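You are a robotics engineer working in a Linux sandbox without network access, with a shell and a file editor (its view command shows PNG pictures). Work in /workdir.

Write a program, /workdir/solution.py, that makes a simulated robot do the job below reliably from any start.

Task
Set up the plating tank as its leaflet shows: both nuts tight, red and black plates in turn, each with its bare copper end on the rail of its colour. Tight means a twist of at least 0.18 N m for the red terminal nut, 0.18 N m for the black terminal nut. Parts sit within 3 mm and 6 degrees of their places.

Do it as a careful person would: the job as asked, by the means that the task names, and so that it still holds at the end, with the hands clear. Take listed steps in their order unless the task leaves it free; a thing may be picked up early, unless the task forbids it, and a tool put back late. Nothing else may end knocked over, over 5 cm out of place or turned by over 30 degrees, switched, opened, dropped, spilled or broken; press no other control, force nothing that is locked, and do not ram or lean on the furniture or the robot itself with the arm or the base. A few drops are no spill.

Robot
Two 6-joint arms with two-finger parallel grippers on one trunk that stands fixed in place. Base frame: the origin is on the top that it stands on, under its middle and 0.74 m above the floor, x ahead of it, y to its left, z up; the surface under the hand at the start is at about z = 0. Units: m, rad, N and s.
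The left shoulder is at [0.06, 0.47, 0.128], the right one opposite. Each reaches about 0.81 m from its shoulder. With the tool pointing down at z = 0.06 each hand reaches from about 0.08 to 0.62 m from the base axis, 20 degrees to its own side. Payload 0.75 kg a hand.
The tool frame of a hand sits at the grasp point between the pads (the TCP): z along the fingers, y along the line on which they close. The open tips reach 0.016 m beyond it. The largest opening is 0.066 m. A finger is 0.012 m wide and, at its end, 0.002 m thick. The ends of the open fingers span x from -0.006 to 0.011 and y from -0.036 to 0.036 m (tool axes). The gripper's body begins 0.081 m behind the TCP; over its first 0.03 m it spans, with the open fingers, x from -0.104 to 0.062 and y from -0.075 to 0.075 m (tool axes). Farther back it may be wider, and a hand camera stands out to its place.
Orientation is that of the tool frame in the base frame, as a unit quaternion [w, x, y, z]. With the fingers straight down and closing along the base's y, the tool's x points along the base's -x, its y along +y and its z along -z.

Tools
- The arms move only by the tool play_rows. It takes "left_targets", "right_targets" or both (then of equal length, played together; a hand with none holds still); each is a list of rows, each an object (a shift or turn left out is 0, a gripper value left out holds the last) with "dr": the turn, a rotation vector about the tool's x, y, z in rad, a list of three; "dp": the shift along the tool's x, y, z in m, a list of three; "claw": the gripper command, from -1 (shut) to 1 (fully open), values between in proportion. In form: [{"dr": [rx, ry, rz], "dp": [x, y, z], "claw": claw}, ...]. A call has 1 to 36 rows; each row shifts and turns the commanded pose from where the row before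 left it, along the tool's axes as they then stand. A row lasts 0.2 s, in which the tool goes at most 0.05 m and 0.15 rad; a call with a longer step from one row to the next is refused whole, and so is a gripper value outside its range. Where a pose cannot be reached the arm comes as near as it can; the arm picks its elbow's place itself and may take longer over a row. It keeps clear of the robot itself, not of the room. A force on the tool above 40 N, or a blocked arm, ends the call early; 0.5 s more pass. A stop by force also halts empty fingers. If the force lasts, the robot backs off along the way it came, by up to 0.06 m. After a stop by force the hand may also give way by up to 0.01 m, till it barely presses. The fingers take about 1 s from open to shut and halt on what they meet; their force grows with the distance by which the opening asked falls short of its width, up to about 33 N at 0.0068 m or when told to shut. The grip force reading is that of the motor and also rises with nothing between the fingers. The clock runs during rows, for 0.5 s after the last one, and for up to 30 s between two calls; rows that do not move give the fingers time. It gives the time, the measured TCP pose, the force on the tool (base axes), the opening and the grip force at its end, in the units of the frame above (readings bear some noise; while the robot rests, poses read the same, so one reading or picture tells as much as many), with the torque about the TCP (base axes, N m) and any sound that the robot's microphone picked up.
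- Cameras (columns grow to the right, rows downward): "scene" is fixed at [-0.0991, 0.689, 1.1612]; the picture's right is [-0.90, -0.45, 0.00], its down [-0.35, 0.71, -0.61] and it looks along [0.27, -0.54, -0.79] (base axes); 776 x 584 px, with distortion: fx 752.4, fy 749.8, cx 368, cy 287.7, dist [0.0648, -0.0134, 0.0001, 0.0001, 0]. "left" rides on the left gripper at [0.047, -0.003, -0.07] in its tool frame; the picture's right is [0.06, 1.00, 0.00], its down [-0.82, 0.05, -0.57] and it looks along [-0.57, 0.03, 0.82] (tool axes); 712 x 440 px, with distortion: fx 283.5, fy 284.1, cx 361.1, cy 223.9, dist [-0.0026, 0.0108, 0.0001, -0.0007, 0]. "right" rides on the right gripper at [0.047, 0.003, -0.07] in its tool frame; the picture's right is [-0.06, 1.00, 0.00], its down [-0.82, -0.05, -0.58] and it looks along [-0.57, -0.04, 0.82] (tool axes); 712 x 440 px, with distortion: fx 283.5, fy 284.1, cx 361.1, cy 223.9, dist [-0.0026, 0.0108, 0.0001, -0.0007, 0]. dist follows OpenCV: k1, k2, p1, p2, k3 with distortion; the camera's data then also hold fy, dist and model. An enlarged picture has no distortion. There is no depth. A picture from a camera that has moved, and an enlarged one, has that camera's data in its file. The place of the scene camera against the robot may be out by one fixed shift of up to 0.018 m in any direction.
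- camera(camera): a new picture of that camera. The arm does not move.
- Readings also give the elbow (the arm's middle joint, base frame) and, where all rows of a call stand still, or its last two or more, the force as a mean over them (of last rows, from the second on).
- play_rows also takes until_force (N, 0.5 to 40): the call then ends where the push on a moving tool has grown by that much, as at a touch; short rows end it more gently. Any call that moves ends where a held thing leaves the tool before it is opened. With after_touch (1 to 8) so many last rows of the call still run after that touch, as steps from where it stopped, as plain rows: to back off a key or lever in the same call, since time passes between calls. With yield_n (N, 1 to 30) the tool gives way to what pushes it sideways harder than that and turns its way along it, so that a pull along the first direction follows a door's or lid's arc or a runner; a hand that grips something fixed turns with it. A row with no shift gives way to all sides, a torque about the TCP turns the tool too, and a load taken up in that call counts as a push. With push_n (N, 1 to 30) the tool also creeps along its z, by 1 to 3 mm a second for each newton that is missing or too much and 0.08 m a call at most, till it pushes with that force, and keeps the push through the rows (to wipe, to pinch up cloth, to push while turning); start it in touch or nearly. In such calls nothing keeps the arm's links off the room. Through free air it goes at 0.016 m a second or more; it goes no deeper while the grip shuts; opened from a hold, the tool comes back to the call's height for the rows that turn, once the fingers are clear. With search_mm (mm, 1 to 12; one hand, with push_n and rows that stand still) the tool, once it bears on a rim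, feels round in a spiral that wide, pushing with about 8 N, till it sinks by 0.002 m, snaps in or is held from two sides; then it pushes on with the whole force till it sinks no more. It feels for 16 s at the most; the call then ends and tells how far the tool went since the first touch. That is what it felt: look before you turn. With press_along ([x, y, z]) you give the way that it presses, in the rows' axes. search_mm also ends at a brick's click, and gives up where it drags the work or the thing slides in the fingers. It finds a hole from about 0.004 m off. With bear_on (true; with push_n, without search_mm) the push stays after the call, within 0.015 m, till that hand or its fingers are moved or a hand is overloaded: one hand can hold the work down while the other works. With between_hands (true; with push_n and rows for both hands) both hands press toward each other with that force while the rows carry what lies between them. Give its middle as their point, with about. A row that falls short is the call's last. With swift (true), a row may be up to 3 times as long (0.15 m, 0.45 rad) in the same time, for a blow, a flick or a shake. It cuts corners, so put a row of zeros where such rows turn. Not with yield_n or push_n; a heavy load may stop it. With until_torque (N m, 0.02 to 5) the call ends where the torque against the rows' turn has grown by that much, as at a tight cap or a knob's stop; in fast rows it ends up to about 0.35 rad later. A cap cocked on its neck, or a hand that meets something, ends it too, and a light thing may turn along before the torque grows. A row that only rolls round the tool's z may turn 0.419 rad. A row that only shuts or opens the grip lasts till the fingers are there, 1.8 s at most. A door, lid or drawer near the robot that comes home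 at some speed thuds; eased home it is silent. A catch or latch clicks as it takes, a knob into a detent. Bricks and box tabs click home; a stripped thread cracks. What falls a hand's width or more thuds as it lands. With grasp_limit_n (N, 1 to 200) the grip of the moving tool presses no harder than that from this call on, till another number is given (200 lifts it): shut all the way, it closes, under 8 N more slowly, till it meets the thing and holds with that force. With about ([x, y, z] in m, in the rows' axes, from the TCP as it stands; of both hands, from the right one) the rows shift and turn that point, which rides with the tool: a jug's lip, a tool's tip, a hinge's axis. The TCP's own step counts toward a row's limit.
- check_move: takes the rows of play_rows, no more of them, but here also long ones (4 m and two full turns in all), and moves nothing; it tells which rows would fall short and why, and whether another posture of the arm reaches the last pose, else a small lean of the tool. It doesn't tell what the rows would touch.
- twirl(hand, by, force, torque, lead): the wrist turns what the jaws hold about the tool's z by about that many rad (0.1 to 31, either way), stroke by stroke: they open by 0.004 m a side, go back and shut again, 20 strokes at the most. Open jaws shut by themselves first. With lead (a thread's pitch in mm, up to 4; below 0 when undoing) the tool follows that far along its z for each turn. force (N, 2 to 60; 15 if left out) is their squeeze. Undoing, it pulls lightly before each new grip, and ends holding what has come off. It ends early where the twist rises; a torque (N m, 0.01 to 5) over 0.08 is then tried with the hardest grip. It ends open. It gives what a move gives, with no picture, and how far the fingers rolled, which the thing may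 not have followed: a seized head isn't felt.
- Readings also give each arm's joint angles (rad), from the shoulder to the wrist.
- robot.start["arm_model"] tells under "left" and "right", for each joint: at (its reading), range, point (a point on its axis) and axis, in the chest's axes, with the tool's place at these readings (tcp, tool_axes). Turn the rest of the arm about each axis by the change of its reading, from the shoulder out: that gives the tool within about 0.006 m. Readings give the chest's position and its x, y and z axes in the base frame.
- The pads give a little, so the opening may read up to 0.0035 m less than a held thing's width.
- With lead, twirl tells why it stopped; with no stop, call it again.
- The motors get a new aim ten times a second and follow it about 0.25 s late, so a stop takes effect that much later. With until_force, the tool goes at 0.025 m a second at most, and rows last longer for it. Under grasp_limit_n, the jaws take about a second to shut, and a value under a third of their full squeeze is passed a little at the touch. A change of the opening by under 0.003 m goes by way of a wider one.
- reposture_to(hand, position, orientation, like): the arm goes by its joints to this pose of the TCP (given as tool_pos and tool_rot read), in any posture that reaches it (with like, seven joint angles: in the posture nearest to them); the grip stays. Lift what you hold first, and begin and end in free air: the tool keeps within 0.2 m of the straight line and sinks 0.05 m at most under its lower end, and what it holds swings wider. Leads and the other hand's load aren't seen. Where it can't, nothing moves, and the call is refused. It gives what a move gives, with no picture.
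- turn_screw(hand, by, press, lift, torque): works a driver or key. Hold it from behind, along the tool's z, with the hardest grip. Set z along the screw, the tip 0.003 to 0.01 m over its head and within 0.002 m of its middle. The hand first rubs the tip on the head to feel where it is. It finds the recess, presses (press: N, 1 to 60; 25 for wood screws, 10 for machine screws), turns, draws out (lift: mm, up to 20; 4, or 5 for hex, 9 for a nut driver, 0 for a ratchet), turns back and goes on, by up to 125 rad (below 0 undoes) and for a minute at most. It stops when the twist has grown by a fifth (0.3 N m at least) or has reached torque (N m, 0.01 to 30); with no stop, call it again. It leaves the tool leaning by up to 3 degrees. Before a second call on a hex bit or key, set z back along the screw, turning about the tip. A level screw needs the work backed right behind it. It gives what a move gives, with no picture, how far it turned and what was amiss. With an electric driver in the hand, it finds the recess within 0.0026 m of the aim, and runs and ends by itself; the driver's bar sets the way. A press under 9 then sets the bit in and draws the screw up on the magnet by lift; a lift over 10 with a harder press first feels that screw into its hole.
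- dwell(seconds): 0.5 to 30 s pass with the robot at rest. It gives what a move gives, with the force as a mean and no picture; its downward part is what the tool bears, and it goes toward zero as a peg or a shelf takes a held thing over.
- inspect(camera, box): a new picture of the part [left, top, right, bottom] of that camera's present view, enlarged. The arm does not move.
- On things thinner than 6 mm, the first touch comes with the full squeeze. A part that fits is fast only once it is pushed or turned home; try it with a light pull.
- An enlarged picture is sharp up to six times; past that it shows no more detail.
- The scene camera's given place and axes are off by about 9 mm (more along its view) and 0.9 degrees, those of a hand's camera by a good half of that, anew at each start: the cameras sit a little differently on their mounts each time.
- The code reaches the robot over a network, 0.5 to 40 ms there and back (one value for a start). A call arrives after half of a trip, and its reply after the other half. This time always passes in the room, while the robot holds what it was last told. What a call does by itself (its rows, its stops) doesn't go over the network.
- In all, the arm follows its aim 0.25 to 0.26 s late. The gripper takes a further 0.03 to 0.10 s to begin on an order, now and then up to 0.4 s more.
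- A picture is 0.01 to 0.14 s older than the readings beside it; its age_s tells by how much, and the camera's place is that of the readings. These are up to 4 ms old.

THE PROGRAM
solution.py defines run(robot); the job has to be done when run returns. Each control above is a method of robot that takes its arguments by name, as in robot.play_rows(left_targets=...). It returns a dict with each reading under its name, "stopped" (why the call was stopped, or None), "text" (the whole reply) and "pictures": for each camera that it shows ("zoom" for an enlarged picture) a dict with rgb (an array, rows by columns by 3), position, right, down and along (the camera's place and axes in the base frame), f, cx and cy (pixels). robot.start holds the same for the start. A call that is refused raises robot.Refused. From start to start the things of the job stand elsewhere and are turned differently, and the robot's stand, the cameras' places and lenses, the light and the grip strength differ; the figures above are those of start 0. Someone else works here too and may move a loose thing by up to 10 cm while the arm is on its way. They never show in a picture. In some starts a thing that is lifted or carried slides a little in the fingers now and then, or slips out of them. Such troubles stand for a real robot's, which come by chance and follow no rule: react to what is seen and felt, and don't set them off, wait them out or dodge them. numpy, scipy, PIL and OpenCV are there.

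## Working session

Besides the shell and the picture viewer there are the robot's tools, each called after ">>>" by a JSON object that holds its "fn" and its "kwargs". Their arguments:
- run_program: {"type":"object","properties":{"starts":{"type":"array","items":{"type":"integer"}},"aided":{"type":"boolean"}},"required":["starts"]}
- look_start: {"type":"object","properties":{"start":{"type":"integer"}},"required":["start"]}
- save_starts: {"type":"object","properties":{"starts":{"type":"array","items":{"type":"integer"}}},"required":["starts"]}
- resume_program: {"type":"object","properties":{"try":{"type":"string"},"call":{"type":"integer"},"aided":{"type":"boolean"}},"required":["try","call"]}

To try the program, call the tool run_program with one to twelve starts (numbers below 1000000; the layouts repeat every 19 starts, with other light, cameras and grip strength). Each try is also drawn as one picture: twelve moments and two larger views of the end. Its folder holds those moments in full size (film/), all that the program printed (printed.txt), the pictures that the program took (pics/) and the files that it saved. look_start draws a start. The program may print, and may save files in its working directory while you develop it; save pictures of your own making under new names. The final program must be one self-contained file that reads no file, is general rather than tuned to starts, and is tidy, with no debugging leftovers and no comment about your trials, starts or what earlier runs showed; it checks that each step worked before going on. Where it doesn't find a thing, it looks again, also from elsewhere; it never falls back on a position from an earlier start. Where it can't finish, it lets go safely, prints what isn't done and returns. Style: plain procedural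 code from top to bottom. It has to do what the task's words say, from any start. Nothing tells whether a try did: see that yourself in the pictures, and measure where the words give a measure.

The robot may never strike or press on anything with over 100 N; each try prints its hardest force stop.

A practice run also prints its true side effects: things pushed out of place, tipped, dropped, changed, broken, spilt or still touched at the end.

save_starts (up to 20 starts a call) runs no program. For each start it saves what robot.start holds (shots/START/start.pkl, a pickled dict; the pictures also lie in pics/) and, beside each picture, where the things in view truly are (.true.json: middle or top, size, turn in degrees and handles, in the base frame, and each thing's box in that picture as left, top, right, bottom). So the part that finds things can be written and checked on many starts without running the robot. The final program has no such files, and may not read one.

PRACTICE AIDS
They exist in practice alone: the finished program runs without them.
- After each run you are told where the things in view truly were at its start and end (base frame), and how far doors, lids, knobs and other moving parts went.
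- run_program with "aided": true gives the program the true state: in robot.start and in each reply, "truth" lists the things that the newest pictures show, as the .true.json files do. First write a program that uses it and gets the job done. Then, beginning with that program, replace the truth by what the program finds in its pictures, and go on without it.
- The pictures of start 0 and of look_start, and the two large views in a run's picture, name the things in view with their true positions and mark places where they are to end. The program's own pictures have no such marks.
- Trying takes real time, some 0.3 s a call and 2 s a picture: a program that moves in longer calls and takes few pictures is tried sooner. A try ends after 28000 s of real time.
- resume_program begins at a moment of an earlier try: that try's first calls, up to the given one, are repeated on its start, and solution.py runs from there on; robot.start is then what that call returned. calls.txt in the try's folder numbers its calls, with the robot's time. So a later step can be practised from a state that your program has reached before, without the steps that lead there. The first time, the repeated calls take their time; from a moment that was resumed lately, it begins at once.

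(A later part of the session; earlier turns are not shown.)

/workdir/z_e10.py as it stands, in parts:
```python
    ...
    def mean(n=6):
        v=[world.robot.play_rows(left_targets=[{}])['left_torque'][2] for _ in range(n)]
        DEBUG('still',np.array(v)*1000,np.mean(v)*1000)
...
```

```bash
cd /workdir; cat src/d_vision.py; cat src/i_look.py; grep -n "FINGER\|TONES\|finger" src/b_shapes.py
```

```text
# ---------------------------------------------------------------- pictures

NEAR_BOX = [118, 0, 594, 294]
WIDE_BOX = [0, 0, 712, 440]


def take_view(arm, crop=WIDE_BOX):
    picture = world.robot.inspect(camera=arm.name, box=crop)['pictures']['zoom']
    return Record(arm=arm, q=arm.q, image=picture['rgb'] * arm.gains, size=np.array(picture['rgb'].shape[1::-1]),
                  f=picture['f'], centre=np.array([picture['cx'], picture['cy']]), maps={},
                  fingers=make_shape(finger_solids(arm.opening / MM), step=2))


def camera_pose(view):
    return tool_pose(view.arm, view.q) @ view.arm.eye


def pixels(view, points):
    return points[..., :2] / np.maximum(points[..., 2:], 0.005) * view.f + view.centre


def likeness(rgb, colour):
    """How well pixels match the colours with these indices, from 0 to 1."""
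    level = np.log(rgb + 8)
    red, green, blue = level[..., 0], level[..., 1], level[..., 2]
    tone, total = TONE_TABLE[colour], 0
    for k, value in enumerate((red - green, green - blue, np.maximum(np.maximum(red, green), blue))):
        total = total + np.maximum(abs(value - tone[..., k]) / tone[..., k + 3] - 0.7, 0) ** 2
    return np.exp(-0.5 * total)


def colour_map(view, colour):
    """The likeness of a colour all over a picture; -1 on the fingers and on the border."""
    if colour not in view.maps:
        smooth = cv2.GaussianBlur(view.image, (0, 0), 0.7)
        found = likeness(smooth, colour)
        if colour == COLOUR['grey']:
            # In dim light the tray is as grey as the sparger on it, which is still the darker of the two.
            level = np.log(smooth.max(2) + 8)
            usual = cv2.GaussianBlur(level * found, (0, 0), 12) / (cv2.GaussianBlur(found, (0, 0), 12) + 1e-6)
            found = found * (1 - np.tanh((level - usual - 0.03) / 0.06)) / 2
        found = cv2.GaussianBlur(found, (0, 0), 0.8)
        for solid in view.fingers.solids:
            corners = pixels(view, apply(inv(view.arm.eye), solid.corners)).round().astype('i4')
            cv2.fillConvexPoly(found, cv2.convexHull(corners), -1)
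        view.maps[colour] = cv2.rectangle(found, (0, 0), tuple(view.size - 1), -1)
    return view.maps[colour]


def first_hits(shape, placed, rays):
    """For rays from the camera (z = 1): the depth and the index of the first solid of a shape that they meet."""
    depth, index = np.full(len(rays), np.inf), np.full(len(rays), -1)
    origin, x, y = inv(placed)[:3, 3], rays[:, 0], rays[:, 1]
    for k, solid in enumerate(shape.solids):
        corners = apply(placed, solid.corners)
        flat = corners[:, :2] / np.maximum(corners[:, 2:], 1e-4)
        low, high = flat.min(0), flat.max(0)
        near = np.flatnonzero((x >= low[0]) & (x <= high[0]) & (y >= low[1]) & (y <= high[1]))
        if len(near):
            slope = rays[near] @ (placed[:3, :3] @ solid.planes[:, :3].T) + 1e-12
            cut = -(solid.planes[:, :3] @ origin + solid.planes[:, 3]) / slope
            enter, leave = np.where(slope < 0, cut, 0).max(1), np.where(slope > 0, cut, np.inf).min(1)
            hit = (enter < leave) & (enter < depth[near])
            depth[near[hit]], index[near[hit]] = enter[hit], k
    return depth, index


def scenery(view, but=None):
    """The fingers and the known things outside a thing's own model, each as (shape, pose in the camera's frame)."""
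    to_camera = inv(camera_pose(view))
    return [(view.fingers, inv(view.arm.eye))] + [
        (thing.shape, inv(view.arm.eye) @ thing.pose if thing.hand is view.arm else to_camera @ world_pose(thing))
        for thing in known_things() if thing is not but and not (thing.done and but is world.tank)]


def outline(view, shape, placed, others):
    """The visible edge points of a shape: indices, normals in the picture, lengths as seen and the colours beyond."""
    sight = shape.points - inv(placed)[:3, 3]
    index = np.flatnonzero(((shape.side_a * sight).sum(1) * (shape.side_b * sight).sum(1) < 0)
                           & (shape.colour != COLOUR['blind']))
    points = apply(placed, shape.points[index])
    uv = pixels(view, points)
    inside = (points[:, 2] > 0.01) & (uv > 4).all(1) & (uv < view.size - 5).all(1)
    index, points = index[inside], points[inside]
    normal = np.cross(shape.along[index], sight[index])
    length = shape.length[index] * norm(normal, axis=1) / norm(sight[index], axis=1)
    normal *= np.sign((normal * (shape.side_a + shape.side_b)[index]).sum(1))[:, None]
    normal = (normal @ placed[:3, :3].T)[:, :2]
    normal /= norm(normal, axis=1)[:, None] + 1e-12
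    gap = np.c_[normal, np.zeros(len(index))] * 1.5 / view.f
    rays = np.vstack([points / points[:, 2:] - gap, points / points[:, 2:] + gap])
    depth, own = first_hits(shape, placed, rays)
    colour = np.array([solid.colour for solid in shape.solids] + [-1])[own]
    for other, there in others:
        other_depth, hit = first_hits(other, there, rays)
        nearer = other_depth < depth - 1.0 * MM
        depth[nearer], own[nearer] = other_depth[nearer], -1
        colours = np.array([COLOUR['blind'] if other is view.fingers else solid.colour for solid in other.solids])
        colour[nearer] = colours[hit[nearer]]
    # Steel mirrors what is close behind it, and so shows no edge against that.
    n, clearance = len(index), np.where(shape.colour[index] == COLOUR['steel'], 25 * MM, -4 * MM)
    beyond = colour[n:]
    keep = ((own[:n] == shape.solid[index]) & (beyond != shape.colour[index]) & (beyond != COLOUR['blind'])
            & ((depth[n:] > points[:, 2] + clearance) | (own[n:] >= 0)))
    return index[keep], normal[keep], length[keep], beyond[keep]


def find_edges(view, uv, normal, inner, outer, reach):
    """For each outline point: the offset along its normal to the likeliest edge, and that edge's score."""
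    steps = np.arange(-reach - 2, reach + 2.1)
    line = uv[:, None] + normal[:, None] * steps[:, None]
    tangent = (normal[:, ::-1] * [1, -1])[:, None]
    profile = sum(cv2.remap(view.image, (line + tangent * side).astype('f4'), None, cv2.INTER_LINEAR,
                            borderMode=cv2.BORDER_REPLICATE) for side in (-1.5, 0, 1.5)) / 3
    slope = norm(profile[:, 2:] - profile[:, :-2], axis=2)
    before, here, after = slope[:, :-2], slope[:, 1:-1], slope[:, 2:]
    inner, outer = inner[:, None], outer[:, None]
    beyond = np.where(outer >= 0, likeness(profile[:, 4:], outer), 1)
    beyond *= np.where(inner < COLOUR['grey'], 1 - 0.7 * likeness(profile[:, 4:], inner), 1)
    beyond *= (inner != COLOUR['pit']) | (profile[:, :-4].sum(2) < 0.8 * profile[:, 4:].sum(2))
    # In shadow a surface is darker than its tone, and its edges are weaker.
    gain = np.clip(90 / profile.mean((1, 2), keepdims=True), 1, 2)
    own = np.maximum(likeness(profile[:, :-4], inner), likeness(profile[:, :-4] * gain, inner))
    score = here / (here + 25 / gain[:, 0]) * own * (0.15 * (inner != COLOUR['pit']) + 0.85 * beyond)
    score *= ((here >= before) & (here > after) & (here > 7)) * np.exp(-0.7 * (steps[2:-2] / reach) ** 2)
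    best = np.arange(len(uv)), score.argmax(1)
    curve = before[best] - 2 * here[best] + after[best] - 1e-6
    return steps[2:-2][best[1]] + np.clip(0.5 * (before[best] - after[best]) / curve, -0.5, 0.5), score[best]


def find_dots(view, uv, reach):
    """For each of these places: the way to the likeliest small dark spot, and that spot's score."""
    if 'dots' not in view.maps:
        down, right = np.gradient(cv2.GaussianBlur(np.log(view.image.sum(2) + 24), (0, 0), 1.0))
        (yy, xy), xx = np.gradient(down), np.gradient(right, axis=1)
        view.maps['dots'] = np.maximum(xx + yy - np.hypot(xx - yy, 2 * xy), 0)
    ways = np.mgrid[-reach:reach + 0.1:0.5, -reach:reach + 0.1:0.5].reshape(2, -1).T
    found = cv2.remap(view.maps['dots'], (uv[:, None] + ways).astype('f4'), None, cv2.INTER_CUBIC)
    found *= np.exp(-0.7 * (ways ** 2).sum(1) / reach ** 2)
    top = found.max(1, keepdims=True)
    weights = np.maximum(found - 0.6 * top, 1e-9) * (norm(ways - ways[found.argmax(1), None], axis=2) < 2)
    return weights @ ways / weights.sum(1, keepdims=True), 6 * top[:, 0]


def fit_shape(view, shape, start, expected, covariance, others, reaches=(9, 5, 3, 3)):
    """Fits a shape's pose in the camera's frame to a picture, given a prior, with edges sought so many pixels wide.

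    It tells the lengths of outline that should show (shown) and that do (seen; with steel and holes: support), their
    ratio (quality), how closely they fit (snug), and the squared standard distance from the prior (surprise).
    """
    placed, prior = start, inv(covariance)
    for turn, reach in enumerate(reaches):
        if turn % 2 == 0:
            index, normal, length, beyond = outline(view, shape, placed, others)
            points = shape.points[index]
            if len(index) < 8:
                return Record(placed=placed, quality=0.0, seen=0.0, support=0.0, shown=0.0, snug=0.0, surprise=0.0)
        uv = pixels(view, apply(placed, points))
        offset, score = find_edges(view, uv, normal, shape.colour[index], beyond, reach)
        dots = shape.colour[index] == COLOUR['dot']
        if dots.any():
            ways, score[dots] = find_dots(view, pixels(view, apply(placed, shape.middles[index[dots]])), reach)
            offset[dots] = (ways * normal[dots]).sum(1)
        target = uv + normal * offset[:, None]
        trust = np.minimum(score / 0.3, 1) * (score > 0.04) * np.minimum(length / (3 * MM), 1) * (1 + 7 * dots)
        for step in range(5):
            there = apply(placed, points)
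            miss = ((target - pixels(view, there)) * normal).sum(1)
            pull = np.c_[normal, -(normal * there[:, :2]).sum(1) / there[:, 2]] * view.f / there[:, 2:] @ placed[:3, :3]
            jacobian = np.c_[pull, np.cross(points, pull)]
            weight = trust / (1 + (miss / max(0.7, reach / 2 * 0.7 ** step)) ** 2) ** 2
            information = jacobian.T @ (jacobian * weight[:, None])
            gradient = jacobian.T @ (weight * miss) - prior @ between(expected, placed)
            placed = placed @ twist(np.linalg.solve(information + prior, gradient))
    agrees = (abs(miss) < np.maximum(1.2, 0.55 * MM * view.f / there[:, 2])) & (score > 0.08)
    snug = np.average(np.exp(-miss ** 2) * agrees, weights=length * (shape.colour[index] != COLOUR['steel']) + 1e-9)
    support = (length * (1 + 3 * dots))[agrees].sum()
    length = length * ((shape.colour[index] < COLOUR['steel']) + 4 * dots * agrees)
    seen, shown, delta = length[agrees].sum(), length.sum(), between(expected, placed)
    return Record(placed=placed, information=information, delta=delta, surprise=delta @ prior @ delta, snug=snug,
                  support=support, quality=seen / (shown + 1e-9), seen=seen, shown=shown, uv=pixels(view, there), ok=agrees, index=index, miss=miss, mm=there[:, 2] / view.f / MM, score=score, beyond=beyond)


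def mark_scores(view, marks, rotations, positions):
    """How well colour marks agree with a picture, for arrays of poses in the camera's frame."""
    total = 1
    for colour, points, wanted in marks:
        there = (points @ np.swapaxes(rotations, -1, -2).astype('f4')) + positions[..., None, :].astype('f4')
        scale = np.float32(view.f) / np.maximum(there[..., 2], 0.005)
        u, v = (np.clip(there[..., k] * scale + np.float32(view.centre[k] + 0.5), 0, view.size[k] - 1).astype('i4')
                for k in (0, 1))
        value = colour_map(view, colour)[v, u]
        agreement = np.where(value < 0, 0.4, value if wanted else 1 - value).mean(-1)
        total = total * (0.05 + 0.95 * agreement if wanted else 0.25 + 0.75 * agreement)
    return total


# ---------------------------------------------------------------- the filter

# The state holds six errors each for an arm's joints, its shoulder's pose and its camera's; then six for each thing.
ARM_STATES = 18


def known_things():
    return [thing for thing in world.things
            if thing.pose is not None and not (thing.seated and world.tank.pose is None)]


def world_pose(thing):
    if thing.hand:
        return tool_pose(thing.hand) @ thing.pose
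    return world.tank.pose @ thing.pose if thing.seated else thing.pose


def set_pose(thing, matrix, covariance, hand=None, seated=False):
    """Starts a thing's estimate anew: in the base frame, in the frame of the hand that holds it, or in the tank's."""
    thing.pose, thing.hand, thing.seated = matrix, hand, seated
    world.covariance[thing.slot, :] = 0
    world.covariance[:, thing.slot] = 0
    world.covariance[thing.slot, thing.slot] = covariance


def loosen(thing, covariance):
    world.covariance[thing.slot, thing.slot] += covariance


def expect(view, thing):
    """A thing's pose in the camera's frame, its Jacobian over the filter's state and its covariance.

    With no thing, these are the fingers'.
    """
    arm = view.arm
    jacobian = np.zeros((6, len(world.covariance)))
    if thing is None:
        placed = inv(arm.eye)
    elif thing.hand is arm:
        placed = inv(arm.eye) @ thing.pose
    else:
        placed = inv(camera_pose(view)) @ world_pose(thing)
        to_thing = -adjoint(inv(world_pose(thing)) @ arm.base)
        jacobian[:, arm.first:arm.first + 6] = to_thing @ chain(arm, view.q + arm.offset)[1]
        jacobian[:, arm.first + 6:arm.first + 12] = to_thing @ adjoint(pose(arm.shoulder))
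        if thing.seated:
            jacobian[:, world.tank.slot] = adjoint(inv(thing.pose))
    jacobian[:, arm.first + 12:arm.first + 18] = -adjoint(inv(placed))
    if thing is not None:
        jacobian[:, thing.slot] = np.eye(6)
    doubt, distance = jacobian @ world.covariance @ jacobian.T, norm(placed[:3, 3])
    doubt += 0.01 * np.diag(np.diag(doubt)) + spread(0.15 + 6 * distance ** 2, 0.05 + 0.5 * distance)
    return placed, jacobian, doubt


def absorb(fit, jacobian, covariance):
    """Takes a fit into the filter."""
    link = world.covariance @ jacobian.T
    change = link @ np.linalg.solve(covariance, fit.delta)
    gain = fit.information @ inv(np.eye(6) + covariance @ fit.information)
    world.covariance -= link @ (gain + gain.T) @ link.T / 2
    for arm in world.arms:
        offset, base, eye = change[arm.first:arm.first + ARM_STATES].reshape(3, 6)
        arm.offset = arm.offset + offset
        arm.base = arm.base @ pose(arm.shoulder) @ twist(base) @ pose(-arm.shoulder)
        arm.eye = arm.eye @ twist(eye)
    for thing in world.things:
        if thing.pose is not None:
            thing.pose = thing.pose @ twist(change[thing.slot])


# ---------------------------------------------------------------- looking about

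# Where the left camera goes to see the table: x, y, z, yaw and lean (degrees). The right one mirrors it.
SURVEY = [(0.28, 0.03, 0.42, -90, 22), (0.29, 0.2, 0.43, -90, 17), (0.31, 0.37, 0.44, -90, 17),
          (0.33, 0.53, 0.44, 90, 17)]
AHEAD = 0.2, 0.2, 0.42, -20, 48


def view_from(arm, spot, shake=0, crop=NEAR_BOX):
    """A picture from a spot, changed by as much of the shake as the arm reaches."""
    for share in (1, 0.5, 0):
        x, y, z, yaw, lean = np.add(spot, share * shake)
        rotation = pointing(yaw * arm.side * DEG, lean * DEG)
        tool = pose([x, y * arm.side, z] - rotation @ arm.eye[:3, 3], rotation)
        if joints(arm, tool, 0.1) is not None:
            break
    travel(arm, joints_for(arm, tool))
    return take_view(arm, crop)


def view_of(arm, point, distance, crop=NEAR_BOX):
    """A picture of a point from a distance, from one of the sides that the arm reaches easily."""
    choices = []
    for yaw in range(0, 360, 20):
        for lean in (10, 20, 30, 40):
            rotation = pointing(yaw * DEG, lean * DEG)
            sight = rotation @ rot_y(-14 * DEG)[:, 2]
            q = joints(arm, pose(point - distance * sight - rotation @ arm.eye[:3, 3], rotation), 0.1)
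            if q is not None and q[2] > 0.6:
                choices.append((abs(lean - 15) / 15 + abs(q - arm.q).max() / 3 + world.random.random(), q))
    for _, q in sorted(choices, key=lambda choice: choice[0]):
        if room_along(arm, [lifted(arm, q)]) > 0.02:
            travel(arm, lifted(arm, q))
            return take_view(arm, crop)
    raise Trouble(f'the {arm.name} camera cannot be brought over a place')


def confirm(views, thing):
    """Refines a thing's place from pictures, or drops it if none of them shows the thing there."""
    loosen(thing, spread(1, 0.5))
    coloured = thing is world.tank or any(own_colour(view, thing, expect(view, thing)[0]) > 0.5 for view in views)
    if not coloured or not sum(track(view, thing, tries=2) for view in views):
        thing.pose = None


def view_tank(arm):
    """A picture of the whole tank, by which the arm's readings are tied to it; an empty tank must fit closely."""
    least_quality = 0 if any(thing.arrived for thing in world.things) else 0.75
    for _ in range(3):
        view = view_of(arm, world.tank.pose[:3, 3], 0.33)
        if track(view, world.tank, 24, least_quality):
            return view
    world.tank.pose = None
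    raise Trouble(f'the {arm.name} camera does not show the tank where it was found')


def survey():
    """Looks the whole table over, drops the places that no longer hold and searches for what is missing."""
    views, shake = [], world.random.uniform(-1, 1, 5) * [0.02, 0.04, 0.01, 30, 6] * (world.bare is not None)
    for arm in world.arms:
        if not arm.held:
            grip(arm, WIDE_OPEN)
        views += [view_from(arm, spot, shake) for spot in SURVEY]
        if world.bare is None:
            calibrate_eye(views[-len(SURVEY):])
        if world.leaflet.pose is None and arm.side > 0:
            views.append(view_from(arm, AHEAD, crop=WIDE_BOX))
    if world.tank.pose is not None:
        confirm(views, world.tank)
    sought = world.tank.pose is None
    if sought and not detect(views, world.tank, world.tank.rests):
        raise Trouble('the tank is not to be seen')
    tops = [view_tank(arm) for arm in world.arms[::-1]]
    for view in views * sought:
        track(view, world.tank, 4, 0.65)
    views += tops
    for thing in world.things:
        if thing.grasps and not thing.done and not thing.hand:
            if thing.pose is None and thing.arrived:
                set_pose(thing, thing.place, spread(2, 2), seated=True)
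            if thing.pose is not None:
                confirm(views, thing)
    find_things(views)
    map_table(views)


5:TONES = {
22:COLOUR = {name: index for index, name in enumerate(TONES)}
23:FINGER_RGB = np.array([32.8, 31.3, 27.4], 'f4')
24:TONE_TABLE = np.array(list(TONES.values()), 'f4')
160:def finger_solids(opening, tip=(-1.6, 8.4)):
161:    """The fingers in the tool frame at an opening in mm, each as its wedge and the bulge behind it."""
```

```bash
cd /workdir; cat sv.py; head -60 runs/048_start257/calls.txt | cut -c1-160; cat runs/048_start257/pics/010_zoom.json
```

```text
# python sv.py run n1 n2 ... : overlays (green = estimate after this view, magenta = before)
from off import *
import off
_dbg=DEBUG; exec(open('/workdir/z_dev.py').read().split('_take_view=')[0],vars(off)); off.DEBUG=_dbg
from off import STATE,RESTORE
_start=None
def rundir(r): return r if '/' in r else sorted(glob.glob(f'/workdir/runs/*_start{r}'))[-1]
def fresh():
    global _start
    _start=_start or pickle.load(open('/workdir/shots/0/start.pkl','rb')); set_up(Record(start=_start))
def loadv(r,n,after=False):
    d=rundir(r); D=pickle.load(open(f'{d}/st/v{n}.pkl','rb'))
    if not hasattr(world,'arms'): fresh()
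    RESTORE(D['S']); arm=world.arms[D['arm']=='right']
    return mkview(arm,D['q'],D['opening'],cv2.imdecode(D['png'],1),D['f'],D['c'])
def loadc(r,n):
    if not hasattr(world,'arms'): fresh()
    RESTORE(pickle.load(open(f'{rundir(r)}/st/c{n}.pkl','rb')))
def named(n): return [t for t in world.things if t.name==n][0]
if __name__=='__main__':
    ims=[]; r=None; z=1; cols=2
    for a in sys.argv[1:]:
        if a.startswith('s'): r=a[1:]; continue
        if a.startswith('runs'): r=a; continue
        if a.startswith('z'): z=float(a[1:]); continue
        if a.startswith('c'): cols=int(a[1:]); continue
        v=loadv(r,int(a)); im=overlay(v,known_things(),z=z); cv2.putText(im,f'{r[-6:]}:{a}',(5,18),0,.6,(0,255,255),2); ims.append(im)
    h,w=max(i.shape[0] for i in ims),max(i.shape[1] for i in ims)
    sheet([cv2.copyMakeBorder(i,0,h-i.shape[0],0,w-i.shape[1],0) for i in ims],cols=min(cols,len(ims)))
1 1.2 s play_rows
2 2.0 s play_rows
3 2.7 s reposture_to
4 6.0 s play_rows
5 6.7 s play_rows
6 7.5 s reposture_to
7 14.4 s play_rows
8 14.4 s inspect
9 17.1 s play_rows
10 17.2 s inspect
11 20.5 s play_rows
12 20.5 s inspect
13 28.3 s play_rows
14 33.6 s play_rows
15 33.6 s inspect
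16 39.6 s play_rows
17 39.6 s inspect
18 40.6 s play_rows
19 48.1 s play_rows
20 56.0 s play_rows
21 58.7 s play_rows
22 58.7 s inspect
23 61.4 s play_rows
24 61.4 s inspect
25 64.8 s play_rows
26 64.8 s inspect
27 72.6 s play_rows
28 77.9 s play_rows
29 77.9 s inspect
30 79.2 s play_rows
31 85.5 s play_rows
32 93.3 s play_rows
33 96.0 s play_rows
34 96.0 s inspect
35 98.8 s play_rows
36 98.8 s inspect
37 102.1 s play_rows
38 102.1 s inspect
39 109.9 s play_rows
40 115.0 s play_rows
41 115.0 s inspect
42 121.0 s play_rows
43 121.0 s inspect
44 122.0 s play_rows
45 129.5 s play_rows
46 137.2 s play_rows
47 140.0 s play_rows
48 140.0 s inspect
49 142.7 s play_rows
50 142.7 s inspect
51 146.1 s play_rows
52 146.1 s inspect
53 153.9 s play_rows
54 159.2 s play_rows
55 159.2 s inspect
56 160.5 s play_rows
57 166.8 s play_rows
58 174.5 s play_rows
59 177.3 s play_rows
60 177.3 s inspect
{"position": [0.2801, 0.0299, 0.4217], "right": [-0.9983, -0.0545, 0.0214], "down": [-0.0482, 0.9723, 0.2289], "along": [-0.0334, 0.2276, -0.9733], "f": 425.9, "cx": 362.8, "cy": 336.1, "age_s": 0.049}
```

```bash
cd /workdir; ls runs/048_start257/pics/*.png | tr '\n' ' '; echo; ls runs/048_start263/pics/*.png | tr '\n' ' '; cat off.py; sed -n 1,30p src/b_shapes.py; sed -n 155,168p src/b_shapes.py; grep -n "eye" src/g_setup.py
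```

```text
runs/048_start257/pics/000_left.png runs/048_start257/pics/000_right.png runs/048_start257/pics/000_scene.png runs/048_start257/pics/010_zoom.png runs/048_start257/pics/012_zoom.png runs/048_start257/pics/015_zoom.png runs/048_start257/pics/020_zoom.png runs/048_start257/pics/023_zoom.png runs/048_start257/pics/030_zoom.png runs/048_start257/pics/033_zoom.png runs/048_start257/pics/035_zoom.png runs/048_start257/pics/040_zoom.png runs/048_start257/pics/047_zoom.png runs/048_start257/pics/050_zoom.png runs/048_start257/pics/052_zoom.png runs/048_start257/pics/056_zoom.png runs/048_start257/pics/059_zoom.png runs/048_start257/pics/066_zoom.png runs/048_start257/pics/068_zoom.png runs/048_start257/pics/071_zoom.png runs/048_start257/pics/075_zoom.png runs/048_start257/pics/082_zoom.png runs/048_start257/pics/084_zoom.png runs/048_start257/pics/086_zoom.png runs/048_start257/pics/090_zoom.png runs/048_start257/pics/093_zoom.png runs/048_start257/pics/099_zoom.png runs/048_start257/pics/101_zoom.png runs/048_start257/pics/103_zoom.png runs/048_start257/pics/107_zoom.png runs/048_start257/pics/113_zoom.png runs/048_start257/pics/116_zoom.png runs/048_start257/pics/118_zoom.png runs/048_start257/pics/122_zoom.png runs/048_start257/pics/124_zoom.png runs/048_start257/pics/130_zoom.png runs/048_start257/pics/132_zoom.png runs/048_start257/pics/134_zoom.png runs/048_start257/pics/138_zoom.png runs/048_start257/pics/144_zoom.png runs/048_start257/pics/146_zoom.png runs/048_start257/pics/148_zoom.png runs/048_start257/pics/152_zoom.png runs/048_start257/pics/154_zoom.png runs/048_start257/pics/160_zoom.png runs/048_start257/pics/162_zoom.png runs/048_start257/pics/164_zoom.png runs/048_start257/pics/168_zoom.png 
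runs/048_start263/pics/000_left.png runs/048_start263/pics/000_right.png runs/048_start263/pics/000_scene.png runs/048_start263/pics/010_zoom.png runs/048_start263/pics/012_zoom.png runs/048_start263/pics/015_zoom.png runs/048_start263/pics/020_zoom.png runs/048_start263/pics/027_zoom.png runs/048_start263/pics/029_zoom.png runs/048_start263/pics/032_zoom.png runs/048_start263/pics/037_zoom.png runs/048_start263/pics/044_zoom.png runs/048_start263/pics/046_zoom.png runs/048_start263/pics/049_zoom.png runs/048_start263/pics/053_zoom.png runs/048_start263/pics/061_zoom.png runs/048_start263/pics/063_zoom.png runs/048_start263/pics/066_zoom.png runs/048_start263/pics/070_zoom.png runs/048_start263/pics/077_zoom.png runs/048_start263/pics/079_zoom.png runs/048_start263/pics/081_zoom.png runs/048_start263/pics/085_zoom.png # offline harness
import pickle,sys,time,glob,numpy as np
np.set_printoptions(precision=4, suppress=True, linewidth=200)
VERB=set()
def DEBUG(tag,*a):
    if tag in VERB: print(tag,*[np.round(x,3) if not isinstance(x,str) else x for x in a])
for f in sorted(glob.glob(__import__('os').environ.get('SRC','/workdir/src')+'/[a-y]_*.py')): exec(compile(open(f).read(),f,'exec'))
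from dev import truth
from scipy.spatial.transform import Rotation as Rot
TN={'tank':'plating tank','sparger':'air sparger','red rail':'red bus rail','black rail':'black bus rail','red nut':'red terminal nut','black nut':'black terminal nut','heater':'immersion heater','probe':'reference probe','thermometer':'stem thermometer'}
MID={'tank':[0,0,-.0415],'sparger':[0,0,.061],'rail':[0,0,.0065],'nut':[0,0,.0085],'probe':[0,0,.045],'plate':[0,0,-.0208]}
def truths(s):
    import re
    return TR[s%19]
def middle(t): return apply(world_pose(t),MID[t.kind])
def terr(t,T):
    n=TN.get(t.name) or ('anode plate' if 'red' in t.name else 'cathode plate')
    c=[np.array(x['centre']) for x in T if x['name']==n]
    if t.pose is None: return 'MISSING'
    if not c: return 'notruth'
    e=min((middle(t)-x for x in c),key=norm)*1000
    return '%d,%d,%d'%tuple(e.round())
def mkview(arm,q,opening,im,f,c): return Record(arm=arm,q=q,image=im.astype('f4'),size=np.array(im.shape[1::-1]),f=f,centre=np.array(c),maps={},fingers=make_shape(finger_solids(opening/MM),step=2))
def load_new(d):
    D=pickle.load(open(d+'/data.pkl','rb')); set_up(Record(start=D['start']))
    return [mkview(world.arms[v[0]=='right'],*v[1:]) for v in D['views']]
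def load_survey(s):
    D=pickle.load(open(f'/workdir/survey/{s}.pkl','rb'))
    L=pickle.load(open(glob.glob(f'/workdir/runs/01[01]_start{s}/log.pkl')[0],'rb'))
    set_up(Record(start=L[0][2])); V=[]
    for h,tag,p,r in D:
        arm=world.arms[h=='right']; arm.opening=r[h+'_gripper_width']; axes=np.array([p['right'],p['down'],p['along']]).T; V.append(mkview(arm,nominal_joints(arm,pose(p['position'],cv2.Rodrigues(cv2.Rodrigues(axes)[0])[0])@inv(arm.eye)),arm.opening,p['rgb'],p['f'],(p['cx'],p['cy'])))
    return V
def overlay(view,things=None,z=1):
    im=np.ascontiguousarray(view.image[:,:,::-1].astype('u1')); im=cv2.resize(im,None,fx=z,fy=z,interpolation=cv2.INTER_CUBIC)
    for t in [None]+[t for t in (things or world.things) if t.pose is not None and (t.hand is None or t.hand is view.arm)]:
        sh=view.fingers if t is None else t.shape; M=expect(view,t)[0]; i=outline(view,sh,M,scenery(view,t) if t else [])[0]
        for u in pixels(view,apply(M,sh.points[i])): cv2.circle(im,(int((u[0]+.5)*z*16-8),int((u[1]+.5)*z*16-8)),10,(0,255,0) if t else (255,255,0),-1,cv2.LINE_AA,4)
    return im
def sheet(ims,out='v/a.png',cols=3):
    ims=list(ims)
    while len(ims)%cols: ims.append(ims[0]*0)
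    cv2.imwrite(out,np.vstack([np.hstack(ims[i:i+cols]) for i in range(0,len(ims),cols)]))
DEBUG_IF=bool
# ---------------------------------------------------------------- shapes (mm)

# Mean and width of log(red / green), log(green / blue) and log brightness of each surface. The last four may have any
# colour: a small dark spot, a hole darker than its rim, any hole, and a surface that only hides what is behind it.
TONES = {
    'red': (1.0, 0.19, 5.05, 0.2, 0.14, 0.5),
    'copper': (0.53, 0.58, 4.95, 0.13, 0.17, 0.55),
    'orange': (0.65, 0.97, 5.3, 0.13, 0.25, 0.4),
    'yellow': (0.2, 1.45, 5.3, 0.12, 0.4, 0.4),
    'green': (-0.68, 0.52, 4.75, 0.22, 0.14, 0.45),
    'blue': (-0.34, -0.42, 4.8, 0.15, 0.1, 0.45),
    'black': (0.06, 0.11, 3.95, 0.085, 0.09, 0.5),
    'ivory': (0.05, 0.12, 5.1, 0.08, 0.11, 0.55),
    'grey': (0.03, 0.08, 4.65, 0.08, 0.08, 0.33),
    'white': (0.05, 0.12, 5.35, 0.08, 0.11, 0.33),
    'steel': (0, 0, 4.8, 0.2, 0.2, 1.2),
    'dot': (0, 0, 4.5, 9, 9, 9),
    'pit': (0, 0, 4.5, 9, 9, 9),
    'hole': (0, 0, 4.5, 9, 9, 9),
    'blind': (0, 0, 4.5, 9, 9, 9),
}
COLOUR = {name: index for index, name in enumerate(TONES)}
FINGER_RGB = np.array([32.8, 31.3, 27.4], 'f4')
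TONE_TABLE = np.array(list(TONES.values()), 'f4')


def box(x0, x1, y0, y1, z0, z1):
    return [(x, y, z) for x in (x0, x1) for y in (y0, y1) for z in (z0, z1)]


    beside = [(-10, y, -10) for y in (0, -180, -90, 90, 180)] + [(0, y, z) for y in (-225, 225) for z in (20, 70)]
    return make_shape([('white', box(0, 1, -210, 210, 0, 300))],
                      [('white', paper, True), ('white', drawings, False), ('white', beside, False)], step=6)


def finger_solids(opening, tip=(-1.6, 8.4)):
    """The fingers in the tool frame at an opening in mm, each as its wedge and the bulge behind it."""
    wedge = box(*tip, 0, 1.75, 15.9, 15.9) + box(-18.8, 17.8, 4.8, 22.5, -31.6, -31.6)
    bulge = [(x, y, z) for x, z in ((17, -29.5), (24, -37), (28, -48), (24, -57), (-20, -30), (-32, -52), (-25, -77),
                                    (15, -77)) for y in (3, 42)]
    return [(colour, [(x, s * (y + opening / 2), z) for x, y, z in part])
            for s in (1, -1) for colour, part in (('black', wedge), ('blind', bulge))]


9:def make_rest(height, yaws, rotation=np.eye(3), height_doubt=0.5, tilt_doubt=0.5, odds=1.0, fallen=False):
119:             make_rest(15, range(0, 360, 30), rot_y(90 * DEG), 4, 5, 0.9), make_rest(3, [0], np.eye(3), 5, 5, 0.9),
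145:                 offset=np.zeros(6), base=np.eye(4), bias=np.zeros(6), gains=np.ones(3, 'f4'), held=None, synced=False)
150:    arm.eye = inv(chain(arm, arm.q)[0]) @ pose(picture['position'], cv2.Rodrigues(cv2.Rodrigues(axes)[0])[0])
161:    world.stands = [('trunk', make_shape(trunk, step=10), np.eye(4))]
```

```bash
cd /workdir; cat > t64.py <<'E'
import cv2,numpy as np
a=[cv2.imread(f'runs/048_start257/pics/{n:03d}_zoom.png') for n in (30,33,35,40)]
b=[cv2.imread(f'runs/048_start263/pics/{n:03d}_zoom.png') for n in (10,12,15,20)]
print(a[0].shape,b[0].shape)
cv2.imwrite('v/a.png',np.vstack([np.hstack([a[0],np.max(a,0)]),np.hstack([b[0],np.max(b,0)])]))
E
python t64.py; sed -n 135,166p src/g_setup.py
```

```text
(443, 712, 3) (443, 712, 3)
    add_sparger()
    add_rails()
    add_probes()
    leaning = make_rest(3, range(-30, 31, 3), rot_y(30 * DEG), 2, 1)
    world.leaflet = add_thing('leaflet', 'leaflet', leaflet_shape(), [leaning])
    add_nuts()


def make_arm(name, side, start):
    arm = Record(name=name, side=side, shoulder=np.array([0.06, 0.47 * side, 0.128]), first=ARM_STATES * (side < 0),
                 offset=np.zeros(6), base=np.eye(4), bias=np.zeros(6), gains=np.ones(3, 'f4'), held=None, synced=False)
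    arm.q = np.delete(start['arm_model'][name]['at'], 2)
    arm.aim, arm.opening = arm.q.copy(), start[name + '_gripper_width']
    picture = start['pictures'][name]
    axes = np.array([picture['right'], picture['down'], picture['along']]).T
    arm.eye = inv(chain(arm, arm.q)[0]) @ pose(picture['position'], cv2.Rodrigues(cv2.Rodrigues(axes)[0])[0])
    arm.home = np.array([0, -0.3, 1.4, 0, 1.75, 0])
    return arm


def set_up(robot):
    world.robot, world.random, world.hands, world.bare, world.slots = robot, np.random.default_rng(0), {}, None, []
    world.arms = [make_arm('left', 1, robot.start), make_arm('right', -1, robot.start)]
    make_things()
    trunk = [('grey', lathe(0, 0, [(58, 0), (58, 70)])), ('grey', lathe(0, 0, [(30, 70), (30, 600)], 10))]
    foot = make_shape([('grey', lathe(0, 0, [(100, 0), (100, 15), (60, 50), (60, 130)], 24))], step=10)
    world.stands = [('trunk', make_shape(trunk, step=10), np.eye(4))]
    world.stands += [('foot', foot, pose(arm.shoulder * [1, 1, 0])) for arm in world.arms]
    doubt = np.r_[0.025, 0.02, 0.025, 0.045, 0.04, 0.04, np.repeat([2 * MM, 0.25 * DEG, 4.5 * MM, 0.4 * DEG], 3)]
    world.covariance = np.diag(np.r_[doubt, doubt, np.zeros(6 * len(world.things))] ** 2)
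```

View /workdir/v/a.png

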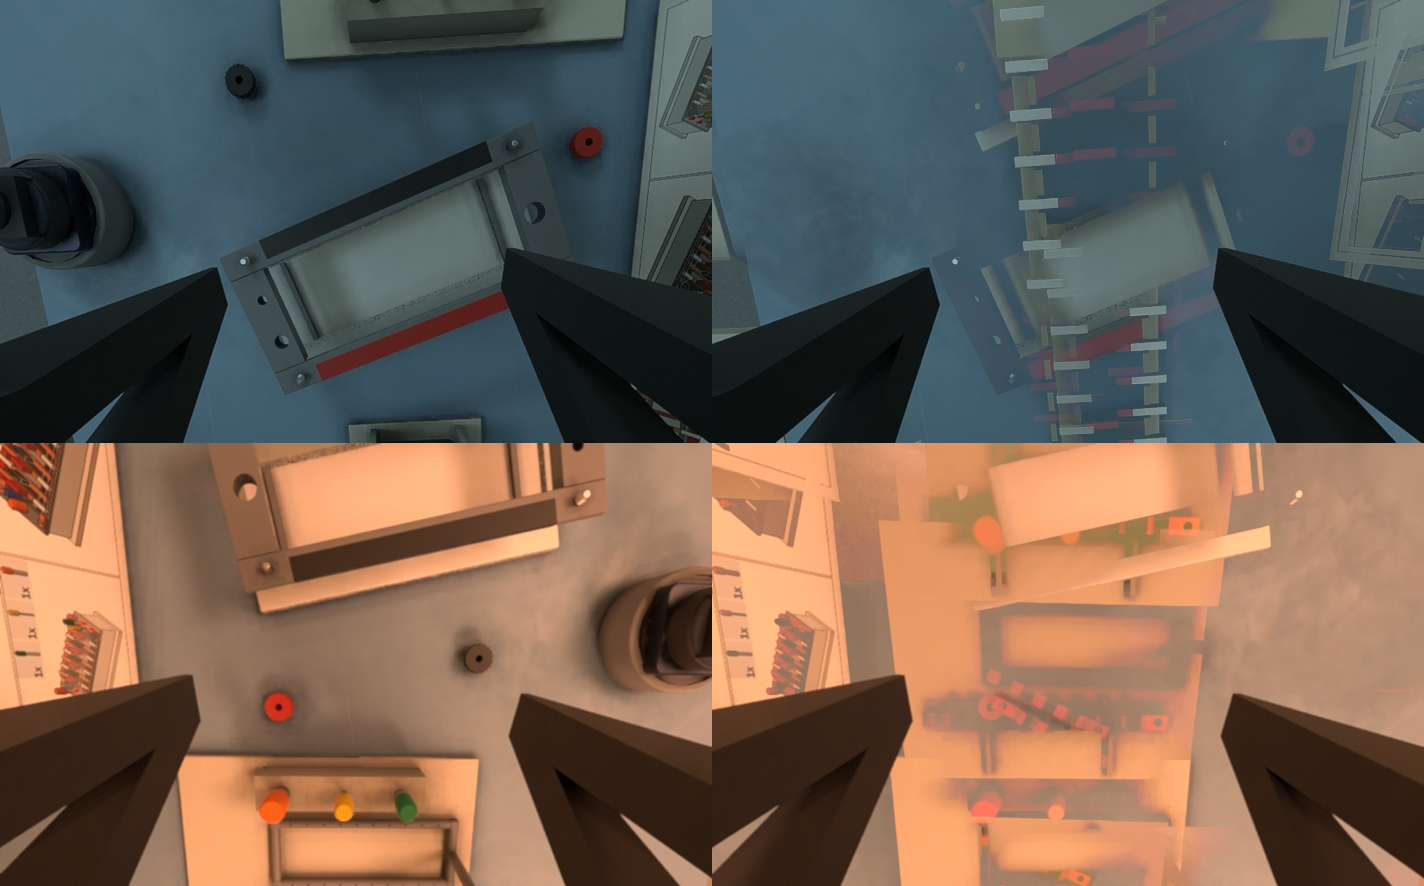

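>>> {"fn": "save_starts", "kwargs": {"starts": [256,257,261,263]}}

```text
shots/256: start.pkl, pics/000_scene.true.json, pics/000_right.true.json, pics/000_left.true.json
shots/257: start.pkl, pics/000_scene.true.json, pics/000_right.true.json, pics/000_left.true.json
shots/261: start.pkl, pics/000_scene.true.json, pics/000_right.true.json, pics/000_left.true.json
shots/263: start.pkl, pics/000_scene.true.json, pics/000_right.true.json, pics/000_left.true.json
```

```bash
cd /workdir; cat > t65.py <<'E'
import cv2,numpy as np,glob,re,json
np.set_printoptions(precision=2,suppress=True,linewidth=200)
seen={};R=[]
for d in sorted(glob.glob('runs/*_start*')):
    if int(d[5:8])<30: continue
    s=int(d.split('start')[1]); z=sorted(glob.glob(d+'/pics/*_zoom.png'),key=lambda p:int(p.split('/')[-1].split('_')[0]))
    if len(z)<9: continue
    J=[json.load(open(p[:-3]+'json')) for p in z[:9]]
    if abs(J[0]['position'][1]-0.03)>0.02 or abs(J[0]['position'][2]-.42)>.02: continue
    for h,idx in (('L',range(4)),('R',range(5,9))):
        if h=='R' and J[7]['position'][1]>0: continue
        if (s,h) in seen: continue
        I=np.array([cv2.imread(z[i])[:,:,::-1] for i in idx]).astype('f4')
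        m=cv2.blur(I.mean(0),(5,5)); mx=cv2.blur(I.max(0).sum(2),(5,5))
        mask=np.zeros(mx.shape,'u1')
        cv2.fillConvexPoly(mask,np.array([[0,350],[150,290],[0,380]]),1); cv2.fillConvexPoly(mask,np.array([[711,350],[560,290],[711,380]]),1)
        f=np.median(m[mask>0],0); B=cv2.blur(I[0],(5,5)); g=B[...,1]; top=B[g>=np.percentile(g,97)].mean(0)
        allg=np.array([cv2.blur(i,(5,5))[...,1] for i in I])
        seen[s,h]=1; R.append((s,h=='R',*f,*top,np.percentile(allg,95),np.percentile(allg,50)))
R=np.array(R); np.save('v/cams.npy',R); print(len(R))
o=np.argsort(R[:,3]); print(R[o[:8]]); print(R[o[-8:]])
rb=np.log(R[:,2]/R[:,4]); o=np.argsort(rb); print(np.c_[R,rb][o[:5]]); print(np.c_[R,rb][o[-5:]])
print(np.percentile(R[:,3],[0,5,25,50,75,95,100]),np.percentile(R[:,8],[0,5,25,50,75,95,100]),np.corrcoef(np.log(R[:,[3,6,8,9]]).T))
E
time python t65.py
```

```text
123
[[216.     1.    21.26  20.44  16.26 157.2  150.88 129.88 131.28  86.88]
 [208.     1.    26.37  24.51  20.54 152.68 140.94 119.65 128.96  83.32]
 [220.     1.    24.94  25.65  24.93 178.05 176.49 169.88 144.72 104.36]
 [257.     1.    19.7   25.67  25.99 102.99 120.12 118.74 101.2   71.68]
 [238.     1.    27.43  25.94  23.19 164.86 155.06 139.27 130.4   87.56]
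 [221.     1.    28.15  26.15  20.68 189.21 176.14 149.38 146.48 100.12]
 [205.     1.    28.24  26.58  22.42 173.6  160.52 138.5  139.28  96.8 ]
 [265.     1.    29.07  27.46  24.77 191.23 179.82 165.35 152.64 106.32]]
[[257.     0.    79.6   90.64  90.47 166.84 173.03 162.14 156.6  117.52]
 [228.     0.    91.02  91.81  81.   180.21 168.37 149.61 155.52 117.44]
 [213.     0.    94.27  97.67  92.21 195.55 190.26 171.62 169.08 121.36]
 [221.     0.    96.08 101.12  94.58 222.69 213.44 187.14 203.76 150.04]
 [253.     1.   103.83 102.57  90.98 207.35 187.   162.02 154.36 109.08]
 [260.     1.    91.13 103.43 101.24 190.64 186.68 170.39 157.92 116.16]
 [204.     0.   103.52 109.34 105.92 211.05 193.02 166.54 169.84 113.04]
 [266.     0.    94.29 109.98 105.1  182.24 177.8  158.85 179.6  132.84]]
[[257.     1.    19.7   25.67  25.99 102.99 120.12 118.74 101.2   71.68  -0.28]
 [262.     0.    71.79  86.01  91.07 197.96 193.23 173.98 176.4  124.68  -0.24]
 [231.     1.    49.89  57.07  57.76 195.43 212.78 210.75 181.8  125.48  -0.15]
 [257.     0.    79.6   90.64  90.47 166.84 173.03 162.14 156.6  117.52  -0.13]
 [266.     0.    94.29 109.98 105.1  182.24 177.8  158.85 179.6  132.84  -0.11]]
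[[221.     1.    28.15  26.15  20.68 189.21 176.14 149.38 146.48 100.12   0.31]
 [253.     0.    31.53  28.28  23.04 203.21 180.77 156.07 162.08 113.52   0.31]
 [209.     1.    43.91  38.92  32.05 175.94 155.9  132.69 136.76  96.44   0.31]
 [  3.     0.    54.91  49.51  39.42 229.37 209.87 175.93 196.68 136.64   0.33]
 [263.     0.    45.12  27.62  16.55 254.59 189.21 133.73 157.88 114.44   1.  ]]
[ 20.44  26.66  32.14  40.    47.95  91.69 109.98] [101.2  131.29 151.3  166.8  181.1  204.7  254.52] [[1.   0.32 0.36 0.36]
 [0.32 1.   0.92 0.87]
 [0.36 0.92 1.   0.95]
 [0.36 0.87 0.95 1.  ]]
real	0m8.121s
user	0m7.116s
sys	0m0.096s
```

```bash
cd /workdir; cat > t66.py <<'E'
import cv2,numpy as np,glob,re,json,pickle
np.set_printoptions(precision=2,suppress=True,linewidth=200)
seen={};R=[];SETS={}
for d in sorted(glob.glob('runs/*_start*')):
    if int(d[5:8])<30: continue
    s=int(d.split('start')[1]); z=sorted(glob.glob(d+'/pics/*_zoom.png'),key=lambda p:int(p.split('/')[-1].split('_')[0]))
    if len(z)<9: continue
    J=[json.load(open(p[:-3]+'json')) for p in z[:9]]
    if abs(J[0]['position'][1]-0.03)>0.02 or abs(J[0]['position'][2]-.42)>.02: continue
    for h,idx in (('L',range(4)),('R',range(5,9))):
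        if h=='R' and J[7]['position'][1]>0: continue
        if (s,h) in seen: continue
        I=np.array([cv2.imread(z[i])[:,:,::-1] for i in idx]).astype('f4')
        SETS[s,h]=[z[i] for i in idx]
        B=np.array([cv2.blur(i,(5,5)) for i in I])
        level=B.max(0).sum(2)
        inside=level<np.percentile(level,10)
        f=B.mean(0)[inside].mean(0)
        g=B[...,1]; lo,hi=np.percentile(g,[90,98]); w=B[(g>=lo)&(g<=hi)]; w=np.median(w,0)
        seen[s,h]=1; R.append((s,h=='R',*f,*w,np.log(f[0]/f[1]),np.log(f[1]/f[2]),np.log(w[0]/w[1]),np.log(w[1]/w[2])))
R=np.array(R); pickle.dump(SETS,open('v/sets.pkl','wb')); print(len(R))
o=np.argsort(R[:,3]); print(R[o[:6]]); print(R[o[-6:]])
o=np.argsort(R[:,8]+R[:,9]); print(R[o[:6]]); print(R[o[-6:]])
print(np.percentile(R[:,2:],[0,5,25,50,75,95,100],axis=0)); print(np.corrcoef(np.c_[np.log(R[:,[3,6]]),R[:,8:]].T))
E
time python t66.py
```

```text
123
[[257.     1.    10.71  14.87  14.88  71.64  99.08 111.28  -0.33  -0.    -0.32  -0.12]
 [203.     1.    20.07  19.1   16.62 102.16 112.72 116.76   0.05   0.14  -0.1   -0.04]
 [216.     1.    21.37  20.72  16.8  118.16 128.36 124.12   0.03   0.21  -0.08   0.03]
 [208.     1.    22.66  20.8   16.61 128.56 126.04 116.36   0.09   0.22   0.02   0.08]
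 [218.     1.    23.16  21.25  17.29 113.64 121.6  120.52   0.09   0.21  -0.07   0.01]
 [238.     1.    24.41  22.54  19.22 122.12 126.68 125.16   0.08   0.16  -0.04   0.01]]
[[250.     0.    38.88  37.47  32.58 212.84 204.28 180.32   0.04   0.14   0.04   0.12]
 [233.     0.    42.17  38.33  32.38 239.6  218.08 191.8    0.1    0.17   0.09   0.13]
 [217.     0.    41.46  38.99  35.98 223.24 206.36 186.04   0.06   0.08   0.08   0.1 ]
 [255.     0.    41.9   40.03  33.05 225.24 212.88 181.88   0.05   0.19   0.06   0.16]
 [226.     0.    45.31  41.83  34.88 252.24 232.4  194.88   0.08   0.18   0.08   0.18]
 [215.     0.    54.21  52.31  47.94 254.6  254.36 245.92   0.04   0.09   0.     0.03]]
[[257.     1.    10.71  14.87  14.88  71.64  99.08 111.28  -0.33  -0.    -0.32  -0.12]
 [231.     1.    29.29  34.16  34.47 158.88 176.32 195.16  -0.15  -0.01  -0.1   -0.1 ]
 [257.     0.    26.31  28.83  26.79 150.56 155.08 140.    -0.09   0.07  -0.03   0.1 ]
 [220.     1.    24.69  25.31  24.26 123.96 143.68 156.32  -0.02   0.04  -0.15  -0.08]
 [202.     1.    31.23  32.35  29.72 167.64 171.28 175.16  -0.04   0.08  -0.02  -0.02]
 [202.     0.    33.93  34.74  31.68 191.76 190.4  176.44  -0.02   0.09   0.01   0.08]]
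[[  3.     0.    37.24  33.74  26.61 214.92 193.96 156.68   0.1    0.24   0.1    0.21]
 [253.     0.    30.5   26.87  21.68 181.28 160.6  136.96   0.13   0.21   0.12   0.16]
 [261.     1.    28.81  25.99  20.25 153.68 146.   126.12   0.1    0.25   0.05   0.15]
 [209.     1.    27.06  23.52  18.59 131.68 135.68 130.96   0.14   0.24  -0.03   0.04]
 [262.     1.    29.85  24.91  20.17 141.56 141.24 137.84   0.18   0.21   0.     0.02]
 [263.     0.    43.69  26.53  15.62 233.16 154.8  107.16   0.5    0.53   0.41   0.37]]
[[ 10.71  14.87  14.88  71.64  99.08 107.16  -0.33  -0.01  -0.32  -0.12]
 [ 24.37  23.08  18.61 119.82 128.41 124.18  -0.02   0.07  -0.12  -0.06]
 [ 27.78  26.74  23.25 142.12 148.7  141.18   0.02   0.11  -0.06  -0.  ]
 [ 30.5   29.53  25.61 169.   163.68 155.04   0.04   0.14   0.02   0.07]
 [ 33.28  31.79  27.91 187.98 177.98 165.82   0.07   0.18   0.06   0.12]
 [ 39.18  36.95  33.   218.3  201.62 184.83   0.1    0.23   0.1    0.16]
 [ 54.21  52.31  47.94 254.6  254.36 245.92   0.5    0.53   0.41   0.37]]
[[ 1.    0.93  0.03 -0.14  0.37  0.29]
 [ 0.93  1.    0.03 -0.1   0.52  0.46]
 [ 0.03  0.03  1.    0.8   0.58  0.45]
 [-0.14 -0.1   0.8   1.    0.48  0.55]
 [ 0.37  0.52  0.58  0.48  1.    0.88]
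 [ 0.29  0.46  0.45  0.55  0.88  1.  ]]
real	0m7.081s
user	0m6.967s
sys	0m0.204s
```

```bash
cd /workdir; cat ed.py | head -20; cat z_dev.py | head -50; cat mk.sh; cat z_e8b.py; grep -n "def nominal_joints" -r *.py src | head
```

```text
def sub(f,a,b,n=1):
    f=f if '.' in f else __import__('glob').glob(f'/workdir/src/{f}_*.py')[0]
    s=open(f).read(); assert a in s,(f,a); open(f,'w').write(s.replace(a,b) if n==0 else s.replace(a,b,n))
def redef(f,name,text):
    """replace a top-level def"""
    import re
    f=f if '.' in f else __import__('glob').glob(f'/workdir/src/{f}_*.py')[0]
    s=open(f).read(); m=re.search(r'^def %s\(.*?(?=^\S|\Z)'%name,s,re.S|re.M)
    m=re.compile(r'^def %s\([^\n]*\n(?:(?:[ \t][^\n]*)?\n)*'%name,re.M).search(s); assert m,name
    open(f,'w').write(s[:m.start()]+(text.strip('\n')+'\n\n\n' if text.strip() else '')+s[m.end():])
import pickle, time, os, copy
np.set_printoptions(precision=4, suppress=True, linewidth=200)
LOGF=None; DEV=Record(calls=0,t=0,pics=0)
def DEBUG(tag,*a):
    global LOGF
    if LOGF is None: LOGF=open('debug.txt','w',buffering=1)
    print(tag,*[(np.round(x,2) if np.ndim(x)==0 else np.round(x,1)) if not isinstance(x,str) else x for x in a],file=LOGF)
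class Counter:
    def __init__(s,r): s.r=r; s.start=r.start; s.Refused=r.Refused
    def __getattr__(s,n):
        def call(**k):
            out=getattr(s.r,n)(**k); DEV.calls+=1; DEV.t=out.get('t',DEV.t); DEV.last=out
            if out.get('stopped'): DEBUG('STOP',n,DEV.calls,out['text'][:300])
            return out
        return call
def STATE():
    ix=lambda x,L: None if x is None else [x is y for y in L].index(True)
    return dict(cov=world.covariance.astype('f8'),slots=list(world.slots),stands=[(k,s.corners,m) for k,s,m in world.stands[3:]],
      things=[dict(pose=t.pose,hand=ix(t.hand,world.arms),seated=t.seated,done=t.done,place=t.place,origin=t.origin,failures=t.failures,arrived=t.arrived,idle=list(t.idle),turned=t.turned) for t in world.things],
      arms=[{k:(ix(v,world.things) if k=='held' else v) for k,v in vars(a).items()} for a in world.arms],bare=None if world.bare is None else np.packbits(world.bare),calls=DEV.calls)
def RESTORE(S):
    world.covariance=S['cov'].copy(); world.slots=list(S['slots']); world.stands=world.stands[:3]+[(k,make_shape([('white',c/MM)]),m) for k,c,m in S['stands']]
    world.bare=None if S['bare'] is None else np.unpackbits(S['bare'])[:CELLS[...,0].size].reshape(CELLS.shape[:2])>0
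    for t,d in zip(world.things,S['things']):
        vars(t).update(d); t.hand=None if d['hand'] is None else world.arms[d['hand']]
    for a,d in zip(world.arms,S['arms']):
        vars(a).update(d); a.held=None if d['held'] is None else world.things[d['held']]
    DEV.calls=S['calls']; key=tuple(t.name for t in world.things if t.done)
    if key!=getattr(world,'mkey',None) or True: world.tank.model=tank_shape([t for t in world.things if t.done]); world.mkey=key
def CHECKPOINT(name):
    DEBUG('=====',name,'call',DEV.calls,'t',DEV.t,'cpu',time.process_time()); os.makedirs('st',exist_ok=True); pickle.dump(STATE(),open(f'st/c{DEV.calls}.pkl','wb'))
_take_view=take_view
def take_view(arm,crop=WIDE_BOX):
    v=_take_view(arm,crop); DEV.pics+=1; os.makedirs('st',exist_ok=True); DEBUG('view',DEV.pics,arm.name,'call',DEV.calls,tool_pose(arm)[:3,3]*1000)
    pickle.dump(dict(S=STATE(),arm=arm.name,q=v.q,opening=arm.opening,f=v.f,c=v.centre,png=cv2.imencode('.png',v.image.round().clip(0,255).astype('u1'))[1]),open(f'st/v{DEV.pics}.pkl','wb'))
    return v
DEBUG_IF=bool
#!/bin/bash
cd /workdir; cat src/[a-y]_*.py z_dev.py "$@" > solution.py; python -m py_compile solution.py
_run=run
def run(robot):
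    _run(Counter(robot)); DEBUG('END','t',DEV.t,'cpu',time.process_time())
final_v1.py:286:def nominal_joints(arm, tool):
final_v2.py:287:def nominal_joints(arm, tool):
solution.py:287:def nominal_joints(arm, tool):
src/c_kin.py:24:def nominal_joints(arm, tool):
```

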